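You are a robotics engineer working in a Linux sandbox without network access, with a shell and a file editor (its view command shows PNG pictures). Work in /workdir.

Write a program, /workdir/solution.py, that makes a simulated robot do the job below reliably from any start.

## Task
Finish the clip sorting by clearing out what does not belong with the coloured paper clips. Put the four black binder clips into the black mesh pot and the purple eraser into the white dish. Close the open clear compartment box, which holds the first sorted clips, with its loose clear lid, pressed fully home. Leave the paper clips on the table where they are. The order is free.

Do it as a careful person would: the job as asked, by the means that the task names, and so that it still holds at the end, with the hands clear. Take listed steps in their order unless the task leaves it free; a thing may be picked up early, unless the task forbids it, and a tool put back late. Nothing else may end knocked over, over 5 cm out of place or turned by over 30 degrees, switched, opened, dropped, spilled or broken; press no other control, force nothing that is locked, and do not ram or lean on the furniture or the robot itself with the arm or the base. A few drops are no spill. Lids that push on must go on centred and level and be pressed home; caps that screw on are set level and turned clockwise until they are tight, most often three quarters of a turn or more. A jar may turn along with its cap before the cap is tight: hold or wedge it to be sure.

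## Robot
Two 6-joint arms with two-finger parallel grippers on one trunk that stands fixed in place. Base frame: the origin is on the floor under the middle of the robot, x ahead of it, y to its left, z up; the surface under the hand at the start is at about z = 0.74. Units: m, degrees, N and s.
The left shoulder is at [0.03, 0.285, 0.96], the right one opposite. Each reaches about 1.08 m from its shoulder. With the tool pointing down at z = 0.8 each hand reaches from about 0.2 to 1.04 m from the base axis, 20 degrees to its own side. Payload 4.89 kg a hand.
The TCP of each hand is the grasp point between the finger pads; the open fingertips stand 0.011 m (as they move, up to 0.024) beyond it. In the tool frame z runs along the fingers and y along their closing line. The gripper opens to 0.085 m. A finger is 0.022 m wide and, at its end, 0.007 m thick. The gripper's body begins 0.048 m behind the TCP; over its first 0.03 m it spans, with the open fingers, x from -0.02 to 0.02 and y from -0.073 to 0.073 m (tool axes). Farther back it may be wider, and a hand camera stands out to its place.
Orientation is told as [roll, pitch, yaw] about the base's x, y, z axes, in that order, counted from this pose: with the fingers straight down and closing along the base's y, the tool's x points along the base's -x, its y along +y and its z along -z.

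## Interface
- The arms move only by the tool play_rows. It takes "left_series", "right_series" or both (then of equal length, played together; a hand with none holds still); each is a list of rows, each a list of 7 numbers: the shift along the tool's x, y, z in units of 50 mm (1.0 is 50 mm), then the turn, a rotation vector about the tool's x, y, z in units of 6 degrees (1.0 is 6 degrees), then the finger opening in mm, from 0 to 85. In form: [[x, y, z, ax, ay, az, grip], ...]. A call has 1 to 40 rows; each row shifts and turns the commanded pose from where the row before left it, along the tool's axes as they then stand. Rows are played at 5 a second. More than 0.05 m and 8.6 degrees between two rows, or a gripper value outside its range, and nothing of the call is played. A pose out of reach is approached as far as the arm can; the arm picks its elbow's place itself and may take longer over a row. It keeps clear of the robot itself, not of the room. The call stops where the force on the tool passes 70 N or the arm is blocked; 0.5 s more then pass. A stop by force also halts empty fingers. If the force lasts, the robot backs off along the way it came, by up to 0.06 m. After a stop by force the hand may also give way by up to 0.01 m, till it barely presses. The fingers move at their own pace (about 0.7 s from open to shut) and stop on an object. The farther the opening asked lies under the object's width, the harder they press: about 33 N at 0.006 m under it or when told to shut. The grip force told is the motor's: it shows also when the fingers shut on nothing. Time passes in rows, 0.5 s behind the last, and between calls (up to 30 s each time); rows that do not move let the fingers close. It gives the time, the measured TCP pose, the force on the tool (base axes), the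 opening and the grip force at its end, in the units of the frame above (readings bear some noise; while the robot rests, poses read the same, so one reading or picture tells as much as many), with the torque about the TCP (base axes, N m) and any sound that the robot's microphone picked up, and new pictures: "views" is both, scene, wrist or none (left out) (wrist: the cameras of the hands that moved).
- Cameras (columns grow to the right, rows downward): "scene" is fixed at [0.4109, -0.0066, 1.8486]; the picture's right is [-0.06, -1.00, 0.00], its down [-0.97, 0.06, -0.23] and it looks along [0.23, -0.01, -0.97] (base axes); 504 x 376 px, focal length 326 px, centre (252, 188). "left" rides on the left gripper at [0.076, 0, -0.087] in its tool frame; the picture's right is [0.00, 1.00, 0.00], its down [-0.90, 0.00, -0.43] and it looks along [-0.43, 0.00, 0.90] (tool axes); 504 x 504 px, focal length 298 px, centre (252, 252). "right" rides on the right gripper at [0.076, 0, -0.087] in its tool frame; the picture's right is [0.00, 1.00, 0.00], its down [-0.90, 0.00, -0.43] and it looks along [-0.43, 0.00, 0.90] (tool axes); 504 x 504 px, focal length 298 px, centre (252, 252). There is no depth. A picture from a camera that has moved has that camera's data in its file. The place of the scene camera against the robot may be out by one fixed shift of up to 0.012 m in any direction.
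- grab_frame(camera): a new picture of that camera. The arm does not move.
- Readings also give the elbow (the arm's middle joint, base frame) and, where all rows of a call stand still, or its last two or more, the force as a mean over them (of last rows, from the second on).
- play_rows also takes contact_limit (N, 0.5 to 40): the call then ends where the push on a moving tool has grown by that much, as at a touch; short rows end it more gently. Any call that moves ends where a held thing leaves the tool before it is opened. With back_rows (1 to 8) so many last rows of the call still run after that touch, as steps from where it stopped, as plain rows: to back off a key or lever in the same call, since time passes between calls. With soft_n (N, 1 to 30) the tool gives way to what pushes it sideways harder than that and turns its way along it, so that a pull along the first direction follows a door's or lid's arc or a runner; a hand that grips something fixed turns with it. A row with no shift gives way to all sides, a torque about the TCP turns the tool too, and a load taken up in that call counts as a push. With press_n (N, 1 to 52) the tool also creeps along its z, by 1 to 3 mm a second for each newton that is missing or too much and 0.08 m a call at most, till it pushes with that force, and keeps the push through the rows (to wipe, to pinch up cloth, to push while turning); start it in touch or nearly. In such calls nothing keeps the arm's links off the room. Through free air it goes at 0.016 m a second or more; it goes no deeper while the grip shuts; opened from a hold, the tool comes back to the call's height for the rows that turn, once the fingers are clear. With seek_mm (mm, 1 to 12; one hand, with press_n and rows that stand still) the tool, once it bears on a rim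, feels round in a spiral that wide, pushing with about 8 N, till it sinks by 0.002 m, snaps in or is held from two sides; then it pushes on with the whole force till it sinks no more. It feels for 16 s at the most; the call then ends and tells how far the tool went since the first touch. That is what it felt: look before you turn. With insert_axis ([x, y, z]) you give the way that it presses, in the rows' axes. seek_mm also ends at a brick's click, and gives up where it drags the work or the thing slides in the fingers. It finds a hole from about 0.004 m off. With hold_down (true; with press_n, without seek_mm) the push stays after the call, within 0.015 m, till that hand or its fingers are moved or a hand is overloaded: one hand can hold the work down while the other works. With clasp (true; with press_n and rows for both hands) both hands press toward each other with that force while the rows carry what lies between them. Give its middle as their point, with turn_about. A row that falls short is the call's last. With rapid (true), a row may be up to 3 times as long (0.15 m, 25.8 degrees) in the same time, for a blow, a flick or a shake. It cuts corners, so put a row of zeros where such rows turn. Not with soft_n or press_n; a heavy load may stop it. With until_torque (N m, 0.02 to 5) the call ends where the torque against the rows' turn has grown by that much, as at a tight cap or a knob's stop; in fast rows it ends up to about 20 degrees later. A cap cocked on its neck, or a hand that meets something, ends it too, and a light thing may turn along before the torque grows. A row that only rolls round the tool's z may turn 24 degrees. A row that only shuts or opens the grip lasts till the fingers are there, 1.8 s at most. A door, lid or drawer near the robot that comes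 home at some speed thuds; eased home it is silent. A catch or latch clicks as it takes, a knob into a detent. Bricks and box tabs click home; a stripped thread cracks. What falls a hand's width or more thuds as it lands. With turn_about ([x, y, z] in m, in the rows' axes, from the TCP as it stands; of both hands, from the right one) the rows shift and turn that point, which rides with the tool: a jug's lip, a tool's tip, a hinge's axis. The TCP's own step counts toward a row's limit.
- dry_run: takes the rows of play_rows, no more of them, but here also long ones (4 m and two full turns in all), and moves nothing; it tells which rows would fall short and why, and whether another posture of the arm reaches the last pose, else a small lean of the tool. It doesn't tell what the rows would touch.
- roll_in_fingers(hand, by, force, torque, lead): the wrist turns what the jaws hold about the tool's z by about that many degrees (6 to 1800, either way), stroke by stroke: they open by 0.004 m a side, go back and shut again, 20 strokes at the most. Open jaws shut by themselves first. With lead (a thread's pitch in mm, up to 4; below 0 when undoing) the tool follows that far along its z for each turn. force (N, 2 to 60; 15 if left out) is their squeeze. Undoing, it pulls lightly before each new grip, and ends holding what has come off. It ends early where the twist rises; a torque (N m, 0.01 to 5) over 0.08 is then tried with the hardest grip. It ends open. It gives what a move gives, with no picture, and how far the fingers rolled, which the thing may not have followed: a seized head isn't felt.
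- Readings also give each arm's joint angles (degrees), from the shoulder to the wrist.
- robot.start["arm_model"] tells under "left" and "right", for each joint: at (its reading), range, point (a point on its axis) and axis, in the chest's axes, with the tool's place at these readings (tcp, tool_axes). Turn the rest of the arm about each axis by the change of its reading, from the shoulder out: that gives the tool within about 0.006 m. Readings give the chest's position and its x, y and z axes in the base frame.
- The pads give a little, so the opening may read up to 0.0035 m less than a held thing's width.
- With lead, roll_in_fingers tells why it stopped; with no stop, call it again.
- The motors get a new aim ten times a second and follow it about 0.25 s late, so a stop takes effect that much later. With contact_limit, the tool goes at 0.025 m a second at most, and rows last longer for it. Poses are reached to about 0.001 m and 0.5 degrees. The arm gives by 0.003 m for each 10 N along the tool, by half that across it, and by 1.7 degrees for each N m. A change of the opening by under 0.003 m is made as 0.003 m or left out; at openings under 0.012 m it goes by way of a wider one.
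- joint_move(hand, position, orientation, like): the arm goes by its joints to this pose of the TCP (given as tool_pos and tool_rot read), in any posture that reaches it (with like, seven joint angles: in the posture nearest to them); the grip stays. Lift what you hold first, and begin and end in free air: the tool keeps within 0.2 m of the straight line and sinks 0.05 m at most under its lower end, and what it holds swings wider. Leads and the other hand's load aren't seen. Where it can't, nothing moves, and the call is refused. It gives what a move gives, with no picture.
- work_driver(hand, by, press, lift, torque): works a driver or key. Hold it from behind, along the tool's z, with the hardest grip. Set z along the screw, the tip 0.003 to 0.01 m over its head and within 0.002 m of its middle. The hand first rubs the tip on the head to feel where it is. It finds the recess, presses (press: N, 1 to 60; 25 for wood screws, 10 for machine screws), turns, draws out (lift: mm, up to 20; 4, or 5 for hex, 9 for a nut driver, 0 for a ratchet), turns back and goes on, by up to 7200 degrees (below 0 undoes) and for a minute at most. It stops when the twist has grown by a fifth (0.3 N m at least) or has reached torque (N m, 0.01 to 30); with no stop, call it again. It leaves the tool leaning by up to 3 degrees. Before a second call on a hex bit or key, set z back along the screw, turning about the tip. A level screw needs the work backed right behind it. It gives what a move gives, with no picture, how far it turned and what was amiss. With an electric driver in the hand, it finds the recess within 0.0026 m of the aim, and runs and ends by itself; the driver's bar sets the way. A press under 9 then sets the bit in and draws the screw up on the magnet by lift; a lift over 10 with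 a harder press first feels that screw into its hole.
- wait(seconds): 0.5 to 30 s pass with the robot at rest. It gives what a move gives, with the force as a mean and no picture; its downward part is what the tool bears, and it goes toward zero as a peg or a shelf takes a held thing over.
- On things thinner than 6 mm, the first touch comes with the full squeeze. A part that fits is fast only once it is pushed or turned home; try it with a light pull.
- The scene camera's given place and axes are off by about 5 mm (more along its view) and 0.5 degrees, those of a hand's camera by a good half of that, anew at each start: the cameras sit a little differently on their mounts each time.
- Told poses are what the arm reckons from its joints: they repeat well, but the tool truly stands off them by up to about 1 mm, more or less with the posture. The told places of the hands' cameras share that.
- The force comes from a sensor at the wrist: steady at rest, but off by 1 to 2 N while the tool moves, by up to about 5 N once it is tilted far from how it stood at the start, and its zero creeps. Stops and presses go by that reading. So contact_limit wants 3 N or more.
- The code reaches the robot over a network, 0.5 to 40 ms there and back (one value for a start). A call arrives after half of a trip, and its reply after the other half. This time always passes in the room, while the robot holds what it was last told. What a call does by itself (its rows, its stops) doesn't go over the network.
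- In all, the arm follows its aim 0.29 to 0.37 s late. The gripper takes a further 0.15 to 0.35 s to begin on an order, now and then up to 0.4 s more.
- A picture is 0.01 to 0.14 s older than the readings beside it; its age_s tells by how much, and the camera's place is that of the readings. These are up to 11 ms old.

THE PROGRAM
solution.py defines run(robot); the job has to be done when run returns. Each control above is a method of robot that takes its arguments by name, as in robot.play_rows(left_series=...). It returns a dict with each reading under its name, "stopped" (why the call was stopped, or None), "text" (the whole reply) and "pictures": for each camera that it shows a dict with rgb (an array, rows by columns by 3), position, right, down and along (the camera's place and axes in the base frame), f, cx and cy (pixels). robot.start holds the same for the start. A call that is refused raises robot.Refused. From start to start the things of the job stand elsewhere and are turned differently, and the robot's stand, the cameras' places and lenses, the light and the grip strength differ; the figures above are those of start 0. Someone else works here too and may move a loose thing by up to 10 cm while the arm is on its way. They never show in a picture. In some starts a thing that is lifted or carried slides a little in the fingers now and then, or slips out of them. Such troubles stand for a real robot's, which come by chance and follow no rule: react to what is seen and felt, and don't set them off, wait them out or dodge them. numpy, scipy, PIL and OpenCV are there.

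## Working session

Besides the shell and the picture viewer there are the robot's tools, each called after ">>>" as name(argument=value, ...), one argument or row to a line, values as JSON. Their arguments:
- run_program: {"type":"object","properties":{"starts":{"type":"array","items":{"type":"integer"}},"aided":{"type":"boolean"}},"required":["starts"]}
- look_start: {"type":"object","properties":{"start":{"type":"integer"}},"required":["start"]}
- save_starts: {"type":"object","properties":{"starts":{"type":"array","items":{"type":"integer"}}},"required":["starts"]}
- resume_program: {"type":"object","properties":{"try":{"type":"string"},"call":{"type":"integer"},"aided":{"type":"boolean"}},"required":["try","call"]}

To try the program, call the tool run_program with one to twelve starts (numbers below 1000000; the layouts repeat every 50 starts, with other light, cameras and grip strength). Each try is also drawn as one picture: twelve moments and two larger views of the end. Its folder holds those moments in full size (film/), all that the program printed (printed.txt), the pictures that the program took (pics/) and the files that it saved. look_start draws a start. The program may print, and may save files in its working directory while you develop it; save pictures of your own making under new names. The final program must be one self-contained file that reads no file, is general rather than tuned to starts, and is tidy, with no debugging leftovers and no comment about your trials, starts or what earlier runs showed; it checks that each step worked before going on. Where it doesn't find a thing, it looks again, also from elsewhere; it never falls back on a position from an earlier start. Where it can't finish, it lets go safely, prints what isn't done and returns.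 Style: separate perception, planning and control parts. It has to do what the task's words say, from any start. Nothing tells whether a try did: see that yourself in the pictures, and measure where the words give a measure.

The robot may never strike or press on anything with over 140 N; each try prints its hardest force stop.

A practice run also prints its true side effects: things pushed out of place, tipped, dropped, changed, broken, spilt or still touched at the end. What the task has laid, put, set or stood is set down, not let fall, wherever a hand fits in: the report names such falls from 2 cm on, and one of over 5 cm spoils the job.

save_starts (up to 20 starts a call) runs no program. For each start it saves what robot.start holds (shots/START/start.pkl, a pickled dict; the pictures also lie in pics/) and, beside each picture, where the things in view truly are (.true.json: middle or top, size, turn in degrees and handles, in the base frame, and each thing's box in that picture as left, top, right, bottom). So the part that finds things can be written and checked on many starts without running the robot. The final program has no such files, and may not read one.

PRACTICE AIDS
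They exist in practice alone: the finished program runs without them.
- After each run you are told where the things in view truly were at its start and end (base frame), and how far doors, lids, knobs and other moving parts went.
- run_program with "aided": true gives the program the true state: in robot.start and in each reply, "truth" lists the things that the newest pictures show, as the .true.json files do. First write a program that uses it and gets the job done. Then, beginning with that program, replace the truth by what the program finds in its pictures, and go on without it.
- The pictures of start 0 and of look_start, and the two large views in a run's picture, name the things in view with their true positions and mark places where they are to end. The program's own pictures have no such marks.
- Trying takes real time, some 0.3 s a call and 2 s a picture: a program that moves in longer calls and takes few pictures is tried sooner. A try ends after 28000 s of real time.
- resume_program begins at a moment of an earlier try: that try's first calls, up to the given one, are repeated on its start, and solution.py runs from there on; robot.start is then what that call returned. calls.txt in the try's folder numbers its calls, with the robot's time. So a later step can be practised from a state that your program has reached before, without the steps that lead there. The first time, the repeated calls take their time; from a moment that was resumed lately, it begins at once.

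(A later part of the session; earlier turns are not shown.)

>>> run_program(
  starts=[410,411,412,413,414,415,416,417,418,419],
)

```text
start 410: the program ran to its end; ended at 438 s after 181 calls; force stops 0; side effects: none; picture: runs/060_start410/film.png
truly, at the start (base frame, m): compartment box middle [0.49, 0.103, 0.75], turned -90.0 degrees; binder clip middle [0.882, -0.069, 0.748], turned 145.0 degrees; pen pot middle [0.541, -0.285, 0.789], turned -130.0 degrees; binder clip middle [0.785, -0.027, 0.748], turned -31.0 degrees; binder clip middle [0.865, 0.248, 0.748], turned -2.0 degrees; binder clip middle [0.699, 0.041, 0.748], turned 34.0 degrees; eraser middle [0.784, 0.269, 0.746], turned 72.0 degrees; weighing dish middle [1.078, -0.227, 0.752], turned 0.0 degrees; box lid middle [0.54, -0.06, 0.743], turned -90.0 degrees; power key middle [0.718, -0.245, 0.757], slid to -0.0 (shut 0.0, open 0.002); tare key middle [0.718, -0.325, 0.757], slid to -0.0 (shut 0.0, open 0.002); paper clip middle [0.477, 0.131, 0.743], turned -90.0 degrees; paper clip middle [0.503, 0.069, 0.743], turned -90.0 degrees; paper clip middle [0.477, 0.069, 0.743], turned -90.0 degrees; counting scale middle [0.76, -0.285, 0.751], turned -90.0 degrees
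truly, at the end (base frame, m): compartment box middle [0.496, 0.098, 0.75], turned -90.0 degrees; binder clip middle [0.541, -0.281, 0.764], turned 146.0 degrees; pen pot middle [0.54, -0.287, 0.789], turned -132.0 degrees; binder clip middle [0.543, -0.286, 0.752], turned -59.0 degrees; binder clip middle [0.533, -0.282, 0.773], turned -37.0 degrees; binder clip middle [0.548, -0.28, 0.757], turned 37.0 degrees; eraser middle [1.08, -0.228, 0.761], turned 8.0 degrees; weighing dish middle [1.079, -0.228, 0.752], turned 0.0 degrees
truly, parts that move: power key slides from 0 (shut) to 2 (open) mm: -0 at the start, -0 to -0 on the way, -0 at the end; tare key slides from 0 (shut) to 2 (open) mm: -0 at the start, -0 to -0 on the way, -0 at the end; blue-edged board turns from 4 (shut) to -50 (open) degrees: 0 at the start, 0 to 0 on the way, 0 at the end; wide cable flap turns from 0 (shut) to 100 (open) degrees: -0 at the start, -0 to -0 on the way, -0 at the end
The job is done.

start 411: the program ran to its end; ended at 704 s after 296 calls; force stops 0; side effects: none; picture: runs/060_start411/film.png
truly, at the start (base frame, m): compartment box middle [0.49, 0.103, 0.75], turned -90.0 degrees; binder clip middle [0.89, -0.09, 0.748], turned -90.0 degrees; pen pot middle [0.575, -0.258, 0.789], turned -128.0 degrees; binder clip middle [0.767, -0.063, 0.748], turned -35.0 degrees; binder clip middle [0.86, 0.197, 0.748], turned -78.0 degrees; binder clip middle [0.571, 0.033, 0.748], turned -19.0 degrees; eraser middle [0.791, 0.156, 0.746], turned -104.0 degrees; weighing dish middle [1.043, -0.238, 0.752], turned -142.0 degrees; paper clip middle [0.503, 0.131, 0.743], turned -90.0 degrees; paper clip middle [0.477, 0.131, 0.743], turned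 -90.0 degrees; paper clip middle [0.503, 0.069, 0.743], turned -90.0 degrees; paper clip middle [0.477, 0.069, 0.743], turned -90.0 degrees; box lid middle [0.54, -0.06, 0.743], turned -90.0 degrees; power key middle [0.718, -0.245, 0.757], slid to -0.0 (shut 0.0, open 0.002); tare key middle [0.718, -0.325, 0.757], slid to -0.0 (shut 0.0, open 0.002)
truly, at the end (base frame, m): compartment box middle [0.496, 0.099, 0.75], turned -90.0 degrees; binder clip middle [0.575, -0.279, 0.769], turned -75.0 degrees; pen pot middle [0.574, -0.26, 0.789], turned -125.0 degrees; binder clip middle [0.589, -0.257, 0.769], turned -61.0 degrees; binder clip middle [0.572, -0.239, 0.784], turned 130.0 degrees; binder clip middle [0.549, -0.272, 0.769], turned -64.0 degrees; eraser middle [1.046, -0.239, 0.761], turned 179.0 degrees; weighing dish middle [1.045, -0.239, 0.752], turned -142.0 degrees
truly, parts that move: power key slides from 0 (shut) to 2 (open) mm: -0 at the start, -0 to -0 on the way, -0 at the end; tare key slides from 0 (shut) to 2 (open) mm: -0 at the start, -0 to -0 on the way, -0 at the end; blue-edged board turns from 4 (shut) to -50 (open) degrees: 0 at the start, 0 to 0 on the way, 0 at the end
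Looking again, since the binder clip slipped from the fingers.
Looking again, since the binder clip slipped from the fingers.
Looking again, since the eraser slipped from the fingers.
The job is done.

start 412: the program ran to its end; ended at 457 s after 192 calls; force stops 0; side effects: none; picture: runs/060_start412/film.png
truly, at the start (base frame, m): compartment box middle [0.34, 0.053, 0.75], turned -90.0 degrees; binder clip middle [0.762, -0.111, 0.748], turned -83.0 degrees; pen pot middle [0.522, -0.183, 0.789], turned -103.0 degrees; binder clip middle [0.672, -0.055, 0.748], turned -121.0 degrees; binder clip middle [0.677, 0.197, 0.748], turned 30.0 degrees; binder clip middle [0.416, -0.03, 0.748], turned 87.0 degrees; eraser middle [0.605, 0.116, 0.746], turned 133.0 degrees; weighing dish middle [0.921, -0.088, 0.752], turned -134.0 degrees; power key middle [0.568, -0.295, 0.757], slid to -0.0 (shut 0.0, open 0.002); counting scale middle [0.61, -0.335, 0.751], turned -90.0 degrees; tare key middle [0.568, -0.375, 0.757], slid to -0.0 (shut 0.0, open 0.002); paper clip middle [0.746, 0.045, 0.741], turned -116.0 degrees; box lid middle [0.39, -0.11, 0.743], turned -90.0 degrees; outer white lead middle [0.718, 0.355, 0.743]; paper clip middle [0.763, 0.056, 0.743], turned -149.0 degrees; paper clip middle [0.712, 0.0, 0.741], turned -85.0 degrees
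truly, at the end (base frame, m): compartment box middle [0.345, 0.048, 0.75], turned -90.0 degrees; binder clip middle [0.521, -0.19, 0.752], turned 176.0 degrees; pen pot middle [0.52, -0.183, 0.789], turned -102.0 degrees; binder clip middle [0.501, -0.164, 0.769], turned -133.0 degrees; binder clip middle [0.518, -0.174, 0.766], turned -18.0 degrees; binder clip middle [0.522, -0.185, 0.752], turned 105.0 degrees; eraser middle [0.921, -0.089, 0.762], turned 71.0 degrees; weighing dish middle [0.921, -0.089, 0.752], turned -134.0 degrees
truly, parts that move: power key slides from 0 (shut) to 2 (open) mm: -0 at the start, -0 to -0 on the way, -0 at the end; tare key slides from 0 (shut) to 2 (open) mm: -0 at the start, -0 to -0 on the way, -0 at the end; blue-edged board turns from 4 (shut) to -50 (open) degrees: 0 at the start, 0 to 0 on the way, 0 at the end
The job is done.

start 413: the program ran to its end; ended at 444 s after 192 calls; force stops 0; side effects: none; picture: runs/060_start413/film.png
truly, at the start (base frame, m): compartment box middle [0.49, 0.103, 0.75], turned -90.0 degrees; binder clip middle [0.873, -0.104, 0.748], turned -165.0 degrees; pen pot middle [0.738, -0.145, 0.789], turned -27.0 degrees; binder clip middle [0.774, 0.002, 0.748], turned 109.0 degrees; binder clip middle [0.839, 0.198, 0.748], turned -132.0 degrees; binder clip middle [0.606, 0.045, 0.748], turned -32.0 degrees; eraser middle [0.834, 0.098, 0.746], turned 6.0 degrees; weighing dish middle [1.023, -0.069, 0.752], turned 2.0 degrees; paper clip middle [0.503, 0.13, 0.743], turned -90.0 degrees; paper clip middle [0.477, 0.131, 0.743], turned -90.0 degrees; paper clip middle [0.503, 0.069, 0.743], turned -90.0 degrees; paper clip middle [0.477, 0.069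, 0.743], turned -90.0 degrees; box lid middle [0.54, -0.06, 0.743], turned -90.0 degrees; power key middle [0.718, -0.245, 0.757], slid to -0.0 (shut 0.0, open 0.002)
truly, at the end (base frame, m): compartment box middle [0.491, 0.102, 0.75], turned -91.0 degrees; binder clip middle [0.73, -0.148, 0.752], turned -148.0 degrees; pen pot middle [0.737, -0.145, 0.789], turned -23.0 degrees; binder clip middle [0.741, -0.151, 0.758], turned 97.0 degrees; binder clip middle [0.748, -0.142, 0.769], turned -138.0 degrees; binder clip middle [0.734, -0.148, 0.766], turned -24.0 degrees; eraser middle [1.023, -0.069, 0.762], turned 23.0 degrees; weighing dish middle [1.023, -0.069, 0.752], turned 2.0 degrees
truly, parts that move: power key slides from 0 (shut) to 2 (open) mm: -0 at the start, -0 to -0 on the way, -0 at the end; blue-edged board turns from 4 (shut) to -50 (open) degrees: 0 at the start, 0 to 0 on the way, 0 at the end; tare key slides from 0 (shut) to 2 (open) mm: -0 at the start, -0 to -0 on the way, -0 at the end
The job is done.

start 414: the program ran to its end; ended at 411 s after 181 calls; force stops 0; side effects: none; picture: runs/060_start414/film.png
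truly, at the start (base frame, m): compartment box middle [0.44, 0.153, 0.75], turned -90.0 degrees; binder clip middle [0.825, -0.087, 0.748], turned 0.0 degrees; pen pot middle [0.547, -0.17, 0.789], turned 167.0 degrees; binder clip middle [0.699, 0.022, 0.748], turned -81.0 degrees; binder clip middle [0.762, 0.248, 0.748], turned -84.0 degrees; binder clip middle [0.571, 0.076, 0.748], turned -178.0 degrees; eraser middle [0.772, 0.334, 0.746], turned -2.0 degrees; weighing dish middle [0.944, -0.117, 0.752], turned -151.0 degrees; power key middle [0.668, -0.195, 0.757], slid to -0.0 (shut 0.0, open 0.002); tare key middle [0.668, -0.275, 0.757], slid to -0.0 (shut 0.0, open 0.002); box lid middle [0.49, -0.01, 0.743], turned -90.0 degrees; paper clip middle [0.453, 0.181, 0.743], turned -90.0 degrees; counting scale middle [0.71, -0.235, 0.751], turned -90.0 degrees; paper clip middle [0.427, 0.181, 0.743], turned -90.0 degrees; paper clip middle [0.453, 0.119, 0.743], turned -90.0 degrees
truly, at the end (base frame, m): compartment box middle [0.445, 0.148, 0.75], turned -90.0 degrees; binder clip middle [0.556, -0.201, 0.769], turned 21.0 degrees; pen pot middle [0.547, -0.175, 0.789], turned 173.0 degrees; binder clip middle [0.548, -0.176, 0.752], turned -92.0 degrees; binder clip middle [0.554, -0.177, 0.771], turned -118.0 degrees; binder clip middle [0.549, -0.169, 0.76], turned 144.0 degrees; eraser middle [0.945, -0.117, 0.762], turned -30.0 degrees; weighing dish middle [0.945, -0.117, 0.752], turned -151.0 degrees
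truly, parts that move: power key slides from 0 (shut) to 2 (open) mm: -0 at the start, -0 to -0 on the way, -0 at the end; tare key slides from 0 (shut) to 2 (open) mm: -0 at the start, -0 to -0 on the way, -0 at the end; blue-edged board turns from 4 (shut) to -50 (open) degrees: 0 at the start, 0 to 0 on the way, 0 at the end
The job is done.

start 415: the program ran to its end; ended at 447 s after 186 calls; force stops 0; side effects: none; picture: runs/060_start415/film.png
truly, at the start (base frame, m): compartment box middle [0.49, 0.103, 0.75], turned -90.0 degrees; binder clip middle [0.891, -0.08, 0.748], turned -29.0 degrees; pen pot middle [0.613, -0.215, 0.789], turned 53.0 degrees; binder clip middle [0.769, -0.059, 0.748], turned -148.0 degrees; binder clip middle [0.808, 0.24, 0.748], turned 124.0 degrees; binder clip middle [0.717, 0.022, 0.748], turned -59.0 degrees; eraser middle [0.789, -0.125, 0.746], turned -16.0 degrees; weighing dish middle [0.927, -0.302, 0.752], turned -148.0 degrees; paper clip middle [0.503, 0.13, 0.743], turned -90.0 degrees; paper clip middle [0.477, 0.131, 0.743], turned -90.0 degrees; paper clip middle [0.503, 0.069, 0.743], turned -90.0 degrees; paper clip middle [0.477, 0.069, 0.743], turned -90.0 degrees; tare key middle [0.718, -0.325, 0.757], slid to -0.0 (shut 0.0, open 0.002); box lid middle [0.54, -0.06, 0.743], turned -90.0 degrees; power key middle [0.718, -0.245, 0.757], slid to -0.0 (shut 0.0, open 0.002); counting scale middle [0.76, -0.285, 0.751], turned -90.0 degrees
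truly, at the end (base frame, m): compartment box middle [0.494, 0.097, 0.75], turned -90.0 degrees; binder clip middle [0.606, -0.206, 0.768], turned -39.0 degrees; pen pot middle [0.614, -0.218, 0.789], turned 55.0 degrees; binder clip middle [0.618, -0.215, 0.752], turned -157.0 degrees; binder clip middle [0.622, -0.221, 0.775], turned 84.0 degrees; binder clip middle [0.619, -0.223, 0.759], turned -27.0 degrees; eraser middle [0.928, -0.304, 0.763], turned -75.0 degrees; weighing dish middle [0.928, -0.304, 0.752], turned -148.0 degrees
truly, parts that move: tare key slides from 0 (shut) to 2 (open) mm: -0 at the start, -0 to -0 on the way, -0 at the end; power key slides from 0 (shut) to 2 (open) mm: -0 at the start, -0 to -0 on the way, -0 at the end; blue-edged board turns from 4 (shut) to -50 (open) degrees: 0 at the start, 0 to 0 on the way, 0 at the end
The job is done.

start 416: the program ran to its end; ended at 1230 s after 495 calls; force stops 0; side effects: none; picture: runs/060_start416/film.png
truly, at the start (base frame, m): compartment box middle [0.44, 0.053, 0.75], turned -90.0 degrees; binder clip middle [0.809, -0.149, 0.748], turned 32.0 degrees; pen pot middle [0.498, -0.397, 0.789], turned -62.0 degrees; binder clip middle [0.727, -0.092, 0.748], turned -75.0 degrees; binder clip middle [0.802, 0.168, 0.748], turned -157.0 degrees; binder clip middle [0.584, -0.04, 0.748], turned -86.0 degrees; eraser middle [0.889, 0.178, 0.746], turned 16.0 degrees; weighing dish middle [0.993, -0.264, 0.752], turned 139.0 degrees; power key middle [0.668, -0.295, 0.757], slid to -0.0 (shut 0.0, open 0.002); tare key middle [0.668, -0.375, 0.757], slid to -0.0 (shut 0.0, open 0.002); counting scale middle [0.71, -0.335, 0.751], turned -90.0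 degrees; paper clip middle [0.453, 0.081, 0.743], turned -90.0 degrees
truly, at the end (base frame, m): compartment box middle [0.444, 0.048, 0.75], turned -90.0 degrees; binder clip middle [0.505, -0.403, 0.768], turned 29.0 degrees; pen pot middle [0.5, -0.397, 0.789], turned -61.0 degrees; binder clip middle [0.509, -0.399, 0.758], turned -98.0 degrees; binder clip middle [0.631, -0.355, 0.765], turned -152.0 degrees; binder clip middle [0.496, -0.392, 0.752], turned -124.0 degrees; eraser middle [0.995, -0.263, 0.763], turned -7.0 degrees; weighing dish middle [0.994, -0.264, 0.752], turned 140.0 degrees
truly, parts that move: power key slides from 0 (shut) to 2 (open) mm: -0 at the start, -0 to -0 on the way, -0 at the end; tare key slides from 0 (shut) to 2 (open) mm: -0 at the start, -0 to -0 on the way, -0 at the end; blue-edged board turns from 4 (shut) to -50 (open) degrees: 0 at the start, 0 to 0 on the way, 0 at the end; wide cable flap turns from 0 (shut) to 100 (open) degrees: -0 at the start, -0 to -0 on the way, -0 at the end; narrow cable flap turns from 0 (shut) to 100 (open) degrees: -0 at the start, -0 to -0 on the way, -0 at the end
Looking again, since the binder clip slipped from the fingers.
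Looking again, since the binder clip slipped from the fingers.
Looking again, since a finger met something beside the binder clip.
Looking again, since a finger met something beside the binder clip.
Looking again, since a finger met something beside the binder clip.
Looking again, since a finger met something beside the binder clip.
Not done: binder clips not known to be in the pot: 1.

start 417: the program ran to its end; ended at 663 s after 281 calls; force stops 0; side effects: none; picture: runs/060_start417/film.png
truly, at the start (base frame, m): compartment box middle [0.39, 0.103, 0.75], turned -90.0 degrees; binder clip middle [0.802, -0.102, 0.748], turned -88.0 degrees; pen pot middle [0.53, -0.232, 0.789], turned -103.0 degrees; binder clip middle [0.664, -0.083, 0.748], turned -94.0 degrees; binder clip middle [0.723, 0.154, 0.748], turned 153.0 degrees; binder clip middle [0.476, 0.02, 0.748], turned 20.0 degrees; eraser middle [0.739, 0.272, 0.746], turned -75.0 degrees; weighing dish middle [0.94, -0.145, 0.752], turned 54.0 degrees; outer white lead middle [0.768, 0.405, 0.743]; inner white lead middle [0.758, 0.427, 0.743]; blue-edged board middle [1.037, 0.325, 0.948], turned to 0.0 degrees (shut 4.0, open -50.0); power key middle [0.618, -0.245, 0.757], slid to -0.0 (shut 0.0, open 0.002); tare key middle [0.618, -0.325, 0.757], slid to -0.0 (shut 0.0, open 0.002); counting scale middle [0.66, -0.285, 0.751], turned -90.0 degrees; paper clip middle [0.813, 0.105, 0.743], turned -149.0 degrees; paper clip middle [0.796, 0.095, 0.741], turned -116.0 degrees
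truly, at the end (base frame, m): compartment box middle [0.395, 0.098, 0.75], turned -90.0 degrees; binder clip middle [0.545, -0.217, 0.775], turned -112.0 degrees; pen pot middle [0.531, -0.23, 0.789], turned -104.0 degrees; binder clip middle [0.532, -0.217, 0.752], turned -83.0 degrees; binder clip middle [0.53, -0.221, 0.768], turned -56.0 degrees; binder clip middle [0.554, -0.242, 0.769], turned 64.0 degrees; eraser middle [0.941, -0.144, 0.762], turned -138.0 degrees; weighing dish middle [0.941, -0.144, 0.752], turned 54.0 degrees
truly, parts that move: blue-edged board turns from 4 (shut) to -50 (open) degrees: 0 at the start, 0 to 0 on the way, 0 at the end; power key slides from 0 (shut) to 2 (open) mm: -0 at the start, -0 to -0 on the way, -0 at the end; tare key slides from 0 (shut) to 2 (open) mm: -0 at the start, -0 to -0 on the way, -0 at the end; wide cable flap turns from 0 (shut) to 100 (open) degrees: -0 at the start, -0 to -0 on the way, -0 at the end; narrow cable flap turns from 0 (shut) to 100 (open) degrees: -0 at the start, -0 to -0 on the way, -0 at the end
Looking again, since the binder clip slipped from the fingers.
Looking again, since the binder clip slipped from the fingers.
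The job is done.

start 418: the program ran to its end; ended at 408 s after 178 calls; force stops 0; side effects: none; picture: runs/060_start418/film.png
truly, at the start (base frame, m): compartment box middle [0.44, 0.103, 0.75], turned -90.0 degrees; binder clip middle [0.825, -0.114, 0.748], turned 105.0 degrees; pen pot middle [0.434, -0.271, 0.789], turned 13.0 degrees; binder clip middle [0.693, -0.039, 0.748], turned 92.0 degrees; binder clip middle [0.797, 0.268, 0.748], turned -53.0 degrees; binder clip middle [0.673, 0.04, 0.748], turned 67.0 degrees; eraser middle [0.67, 0.115, 0.746], turned -84.0 degrees; weighing dish middle [0.994, -0.08, 0.752], turned 111.0 degrees; power key middle [0.668, -0.245, 0.757], slid to -0.0 (shut 0.0, open 0.002); box lid middle [0.49, -0.06, 0.743], turned -90.0 degrees; tare key middle [0.668, -0.325, 0.757], slid to -0.0 (shut 0.0, open 0.002); counting scale middle [0.71, -0.285, 0.751], turned -90.0 degrees; paper clip middle [0.453, 0.131, 0.743], turned -90.0 degrees; paper clip middle [0.453, 0.069, 0.743], turned -90.0 degrees; paper clip middle [0.427, 0.131, 0.743], turned -90.0 degrees; paper clip middle [0.427, 0.069, 0.743], turned -90.0 degrees
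truly, at the end (base frame, m): compartment box middle [0.445, 0.098, 0.75], turned -90.0 degrees; binder clip middle [0.432, -0.266, 0.762], turned 122.0 degrees; pen pot middle [0.437, -0.273, 0.789], turned 7.0 degrees; binder clip middle [0.443, -0.273, 0.752], turned 67.0 degrees; binder clip middle [0.431, -0.271, 0.772], turned -117.0 degrees; binder clip middle [0.423, -0.271, 0.756], turned 13.0 degrees; eraser middle [0.995, -0.081, 0.761], turned -140.0 degrees; weighing dish middle [0.994, -0.08, 0.752], turned 112.0 degrees
truly, parts that move: power key slides from 0 (shut) to 2 (open) mm: -0 at the start, -0 to -0 on the way, -0 at the end; tare key slides from 0 (shut) to 2 (open) mm: -0 at the start, -0 to -0 on the way, -0 at the end; blue-edged board turns from 4 (shut) to -50 (open) degrees: 0 at the start, 0 to 0 on the way, 0 at the end; wide cable flap turns from 0 (shut) to 100 (open) degrees: -0 at the start, -0 to -0 on the way, -0 at the end; narrow cable flap turns from 0 (shut) to 100 (open) degrees: -0 at the start, -0 to -0 on the way, -0 at the end
The job is done.

start 419: the program ran to its end; ended at 499 s after 209 calls; force stops 0; side effects: none; picture: runs/060_start419/film.png
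truly, at the start (base frame, m): compartment box middle [0.54, 0.103, 0.75], turned -90.0 degrees; binder clip middle [0.94, -0.09, 0.748], turned -90.0 degrees; pen pot middle [0.524, -0.246, 0.789], turned 6.0 degrees; binder clip middle [0.867, -0.03, 0.748], turned -4.0 degrees; binder clip middle [0.909, 0.236, 0.748], turned -2.0 degrees; binder clip middle [0.719, 0.027, 0.748], turned 70.0 degrees; eraser middle [0.784, -0.037, 0.746], turned 158.0 degrees; weighing dish middle [0.948, -0.264, 0.752], turned -10.0 degrees; paper clip middle [0.553, 0.13, 0.743], turned -90.0 degrees; paper clip middle [0.527, 0.13, 0.743], turned -90.0 degrees; paper clip middle [0.553, 0.069, 0.743], turned -90.0 degrees; tare key middle [0.768, -0.325, 0.757], slid to -0.0 (shut 0.0, open 0.002); paper clip middle [0.527, 0.069, 0.743], turned -90.0 degrees; power key middle [0.768, -0.245, 0.757], slid to -0.0 (shut 0.0, open 0.002); counting scale middle [0.81, -0.285, 0.751], turned -90.0 degrees; box lid middle [0.59, -0.06, 0.743], turned -90.0 degrees
truly, at the end (base frame, m): compartment box middle [0.546, 0.098, 0.75], turned -90.0 degrees; binder clip middle [0.522, -0.236, 0.76], turned 31.0 degrees; pen pot middle [0.526, -0.248, 0.789], turned 7.0 degrees; binder clip middle [0.514, -0.267, 0.769], turned -54.0 degrees; binder clip middle [0.547, -0.26, 0.769], turned 79.0 degrees; binder clip middle [0.53, -0.229, 0.769], turned -1.0 degrees; eraser middle [0.95, -0.265, 0.762], turned 117.0 degrees; weighing dish middle [0.949, -0.266, 0.752], turned -11.0 degrees
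truly, parts that move: tare key slides from 0 (shut) to 2 (open) mm: -0 at the start, -0 to -0 on the way, -0 at the end; power key slides from 0 (shut) to 2 (open) mm: -0 at the start, -0 to -0 on the way, -0 at the end; blue-edged board turns from 4 (shut) to -50 (open) degrees: 0 at the start, 0 to 0 on the way, 0 at the end; wide cable flap turns from 0 (shut) to 100 (open) degrees: -0 at the start, -0 to -0 on the way, -0 at the end
Looking again, since the binder clip slipped from the fingers.
The job is done.
```

```bash
cd /workdir; grep -n "SETBACK\|plan_pick\|STOCK\|^    binder\|find_again binder" runs/060_start416/log.txt | cut -c1-210; grep -h pot_in_place runs/060_*/log.txt | cut -d' ' -f2 | sort | uniq -c; ls runs/060_start416/pics | grep png | tr '\n' ' '
```

```text
48:STOCK 32s 
54:    binder clip 0.95 [0.7124, -0.0954, 0.7469] [15.1, 8.0, 0.0] 
55:    binder clip 0.95 [0.5691, -0.0406, 0.7469] [3.8, 8.0, 0.0] 
56:    binder clip 0.93 [0.7967, 0.1829, 0.7469] [-66.8, 8.0, 0.0] 
57:    binder clip 0.91 [0.8176, -0.1619, 0.7469] [121.8, 8.0, -0.0] 
59:plan_pick lid 0.93 [0.4903, -0.1095, 0.74] [90.0, 0.0, 0.0] -> side 1.0 w0.059 c0.0/0.0 axis[ 0.  0. -1.] relay None slide None 0.0s
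87:plan_pick binder clip 0.95 [0.5691, -0.0406, 0.7469] [3.8, 8.0, 0.0] -> side -1.0 w0.032 c0.0/0.0 axis[ 0.  0. -1.] relay None slide None 0.1s
94:find_again binder clip 0.97 [0.5686, -0.0416, 0.7469] [4.5, 8.0, 0.0] moved [-0.5 -1.   0. ] 0.1s
103:SETBACK the binder clip slipped from the fingers
150:STOCK 23s 
155:    binder clip 0.95 [0.7964, 0.1835, 0.7469] [-66.8, 8.0, -0.0] 
156:    binder clip 0.92 [0.5653, -0.2446, 0.7469] [-16.4, 8.0, 0.0] 
157:    binder clip 0.92 [0.7122, -0.0956, 0.7469] [14.8, 8.0, 0.0] 
158:    binder clip 0.91 [0.8179, -0.1616, 0.7469] [122.1, 8.0, 0.0] 
160:plan_pick binder clip 0.92 [0.5653, -0.2446, 0.7469] [-16.4, 8.0, 0.0] -> side -1.0 w0.032 c0.0/0.0 axis[ 0.  0. -1.] relay None slide None 0.1s
171:find_again binder clip 0.95 [0.5656, -0.2448, 0.7469] [-16.5, 8.0, -0.0] moved [ 0.3 -0.2  0. ] 0.1s
192:plan_pick binder clip 0.92 [0.7122, -0.0956, 0.7469] [14.8, 8.0, 0.0] -> side -1.0 w0.032 c0.0/0.0 axis[ 0.  0. -1.] relay None slide None 0.1s
196:find_again binder clip 0.91 [0.7126, -0.0957, 0.7469] [15.2, 8.0, 0.0] moved [ 0.4 -0.1  0. ] 0.1s
217:plan_pick binder clip 0.91 [0.8179, -0.1616, 0.7469] [122.1, 8.0, 0.0] -> side -1.0 w0.032 c0.0/0.0 axis[ 0.  0. -1.] relay None slide None 0.1s
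221:find_again binder clip 0.83 [0.8173, -0.1621, 0.7469] [122.1, 8.0, 0.0] moved [-0.6 -0.4  0. ] 0.1s
242:plan_pick binder clip 0.95 [0.7964, 0.1835, 0.7469] [-66.8, 8.0, -0.0] -> side -1.0 w0.032 c3.0/3.0 axis[-0.25  0.59 -0.77] relay None slide None 0.1s
248:find_again binder clip 0.71 [0.7968, 0.1817, 0.7469] [-66.5, 8.0, 0.0] moved [ 0.4 -1.7  0. ] 1.5s
257:SETBACK the binder clip slipped from the fingers
304:STOCK 28s 
309:    binder clip 0.71 [0.6333, -0.3581, 0.749] [-63.6, -90.0, 0.0] 
311:plan_pick binder clip 0.71 [0.6333, -0.3581, 0.749] [-63.6, -90.0, 0.0] -> side -1.0 w0.016 c0.0/0.0 axis[ 0.  0. -1.] relay None slide None 0.1s
324:find_again binder clip 0.70 [0.6321, -0.3578, 0.749] [-62.2, -90.0, 0.0] moved [-1.1  0.2  0. ] 1.7s
327:SETBACK a finger met something beside the binder clip
374:STOCK 25s 
379:    binder clip 0.70 [0.6329, -0.3583, 0.749] [-65.2, -90.0, 0.0] 
381:plan_pick binder clip 0.70 [0.6329, -0.3583, 0.749] [-65.2, -90.0, 0.0] -> side -1.0 w0.016 c0.0/0.0 axis[ 0.  0. -1.] relay None slide None 0.1s
394:find_again binder clip 0.67 [0.6317, -0.3579, 0.749] [-63.1, -90.0, 0.0] moved [-1.2  0.4  0. ] 1.6s
397:SETBACK a finger met something beside the binder clip
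444:STOCK 24s 
449:    binder clip 0.71 [0.6335, -0.3581, 0.749] [-63.3, -90.0, 0.0] 
451:plan_pick binder clip 0.71 [0.6335, -0.3581, 0.749] [-63.3, -90.0, 0.0] -> side -1.0 w0.032 c0.0/0.0 axis[ 0.  0. -1.] relay None slide None 0.1s
464:find_again binder clip 0.76 [0.6317, -0.3566, 0.749] [-58.3, -90.0, 0.0] moved [-1.7  1.6  0. ] 1.8s
467:SETBACK a finger met something beside the binder clip
514:STOCK 24s 
519:    binder clip 0.72 [0.6335, -0.3581, 0.749] [116.7, -90.0, 0.0] 
521:plan_pick binder clip 0.72 [0.6335, -0.3581, 0.749] [116.7, -90.0, 0.0] -> side -1.0 w0.032 c0.0/0.0 axis[ 0.  0. -1.] relay None slide None 0.1s
534:find_again binder clip 0.76 [0.6318, -0.3565, 0.749] [121.5, -90.0, 0.0] moved [-1.7  1.6  0. ] 1.4s
537:SETBACK a finger met something beside the binder clip
584:STOCK 25s 
589:    binder clip 0.72 [0.633, -0.3582, 0.749] [-62.9, -90.0, 0.0] 
591:plan_pick eraser 0.98 [0.89, 0.1792, 0.746] [16.0, 0.0, 0.0] -> side -1.0 w0.022 c1.4/1.4 axis[ 0.55  0.16 -0.82] relay None slide None 0.1s
657:STOCK 22s 
661:    binder clip 0.72 [0.6334, -0.3582, 0.749] [-64.6, -90.0, 0.0] 
706:STOCK 23s 
710:    binder clip 0.72 [0.6336, -0.3581, 0.749] [-60.9, -90.0, 0.0] 
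755:STOCK 24s 
759:    binder clip 0.70 [0.6331, -0.358, 0.749] [-63.7, -90.0, 0.0] 
     37 True
000_left.png 000_right.png 000_scene.png 006_left.png 008_left.png 011_left.png 013_left.png 015_left.png 018_left.png 021_left.png 023_left.png 029_right.png 032_right.png 034_right.png 036_right.png 039_right.png 041_right.png 044_right.png 046_right.png 051_left.png 058_left.png 061_left.png 078_right.png 084_right.png 091_left.png 093_left.png 095_left.png 097_left.png 100_left.png 102_left.png 105_left.png 107_left.png 110_right.png 113_right.png 115_right.png 117_right.png 119_right.png 121_right.png 124_right.png 126_right.png 129_right.png 131_right.png 133_right.png 139_right.png 141_right.png 144_right.png 149_right.png 151_right.png 157_right.png 159_right.png 162_right.png 166_right.png 169_right.png 174_right.png 176_right.png 180_right.png 184_right.png 188_right.png 193_right.png 200_left.png 202_left.png 204_left.png 206_left.png 208_left.png 210_left.png 212_left.png 215_left.png 218_right.png 220_right.png 222_right.png 224_right.png 226_right.png 228_right.png 231_right.png 233_right.png 236_right.png 238_right.png 240_right.png 248_left.png 250_left.png 252_left.png 254_left.png 256_left.png 258_left.png 260_left.png 262_left.png 266_right.png 268_right.png 270_right.png 272_right.png 274_right.png 276_right.png 278_right.png 280_right.png 283_right.png 285_right.png 287_right.png 294_left.png 296_left.png 299_left.png 301_left.png 303_left.png 305_left.png 307_left.png 309_left.png 312_right.png 314_right.png 316_right.png 318_right.png 320_right.png 323_right.png 325_right.png 327_right.png 330_right.png 332_right.png 334_right.png 341_left.png 343_left.png 345_left.png 347_left.png 349_left.png 352_left.png 354_left.png 356_left.png 359_right.png 361_right.png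 363_right.png 365_right.png 367_right.png 369_right.png 371_right.png 373_right.png 376_right.png 378_right.png 380_right.png 387_left.png 389_left.png 391_left.png 393_left.png 395_left.png 397_left.png 400_left.png 402_left.png 405_right.png 407_right.png 409_right.png 411_right.png 413_right.png 415_right.png 417_right.png 419_right.png 422_right.png 427_right.png 429_right.png 435_right.png 438_left.png 440_left.png 442_left.png 444_left.png 446_left.png 448_left.png 451_left.png 453_left.png 456_right.png 458_right.png 460_right.png 462_right.png 464_right.png 466_right.png 468_right.png 470_right.png 474_left.png 476_left.png 478_left.png 480_left.png 482_left.png 484_left.png 486_left.png 488_left.png 491_right.png 493_right.png 495_right.png 497_right.png 499_right.png 501_right.png 503_right.png 505_right.png 509_left.png 511_left.png 513_left.png 515_left.png 517_left.png 519_left.png 521_left.png 523_left.png 526_right.png 528_right.png 530_right.png 532_right.png 534_right.png 536_right.png 538_right.png 540_right.png 
```

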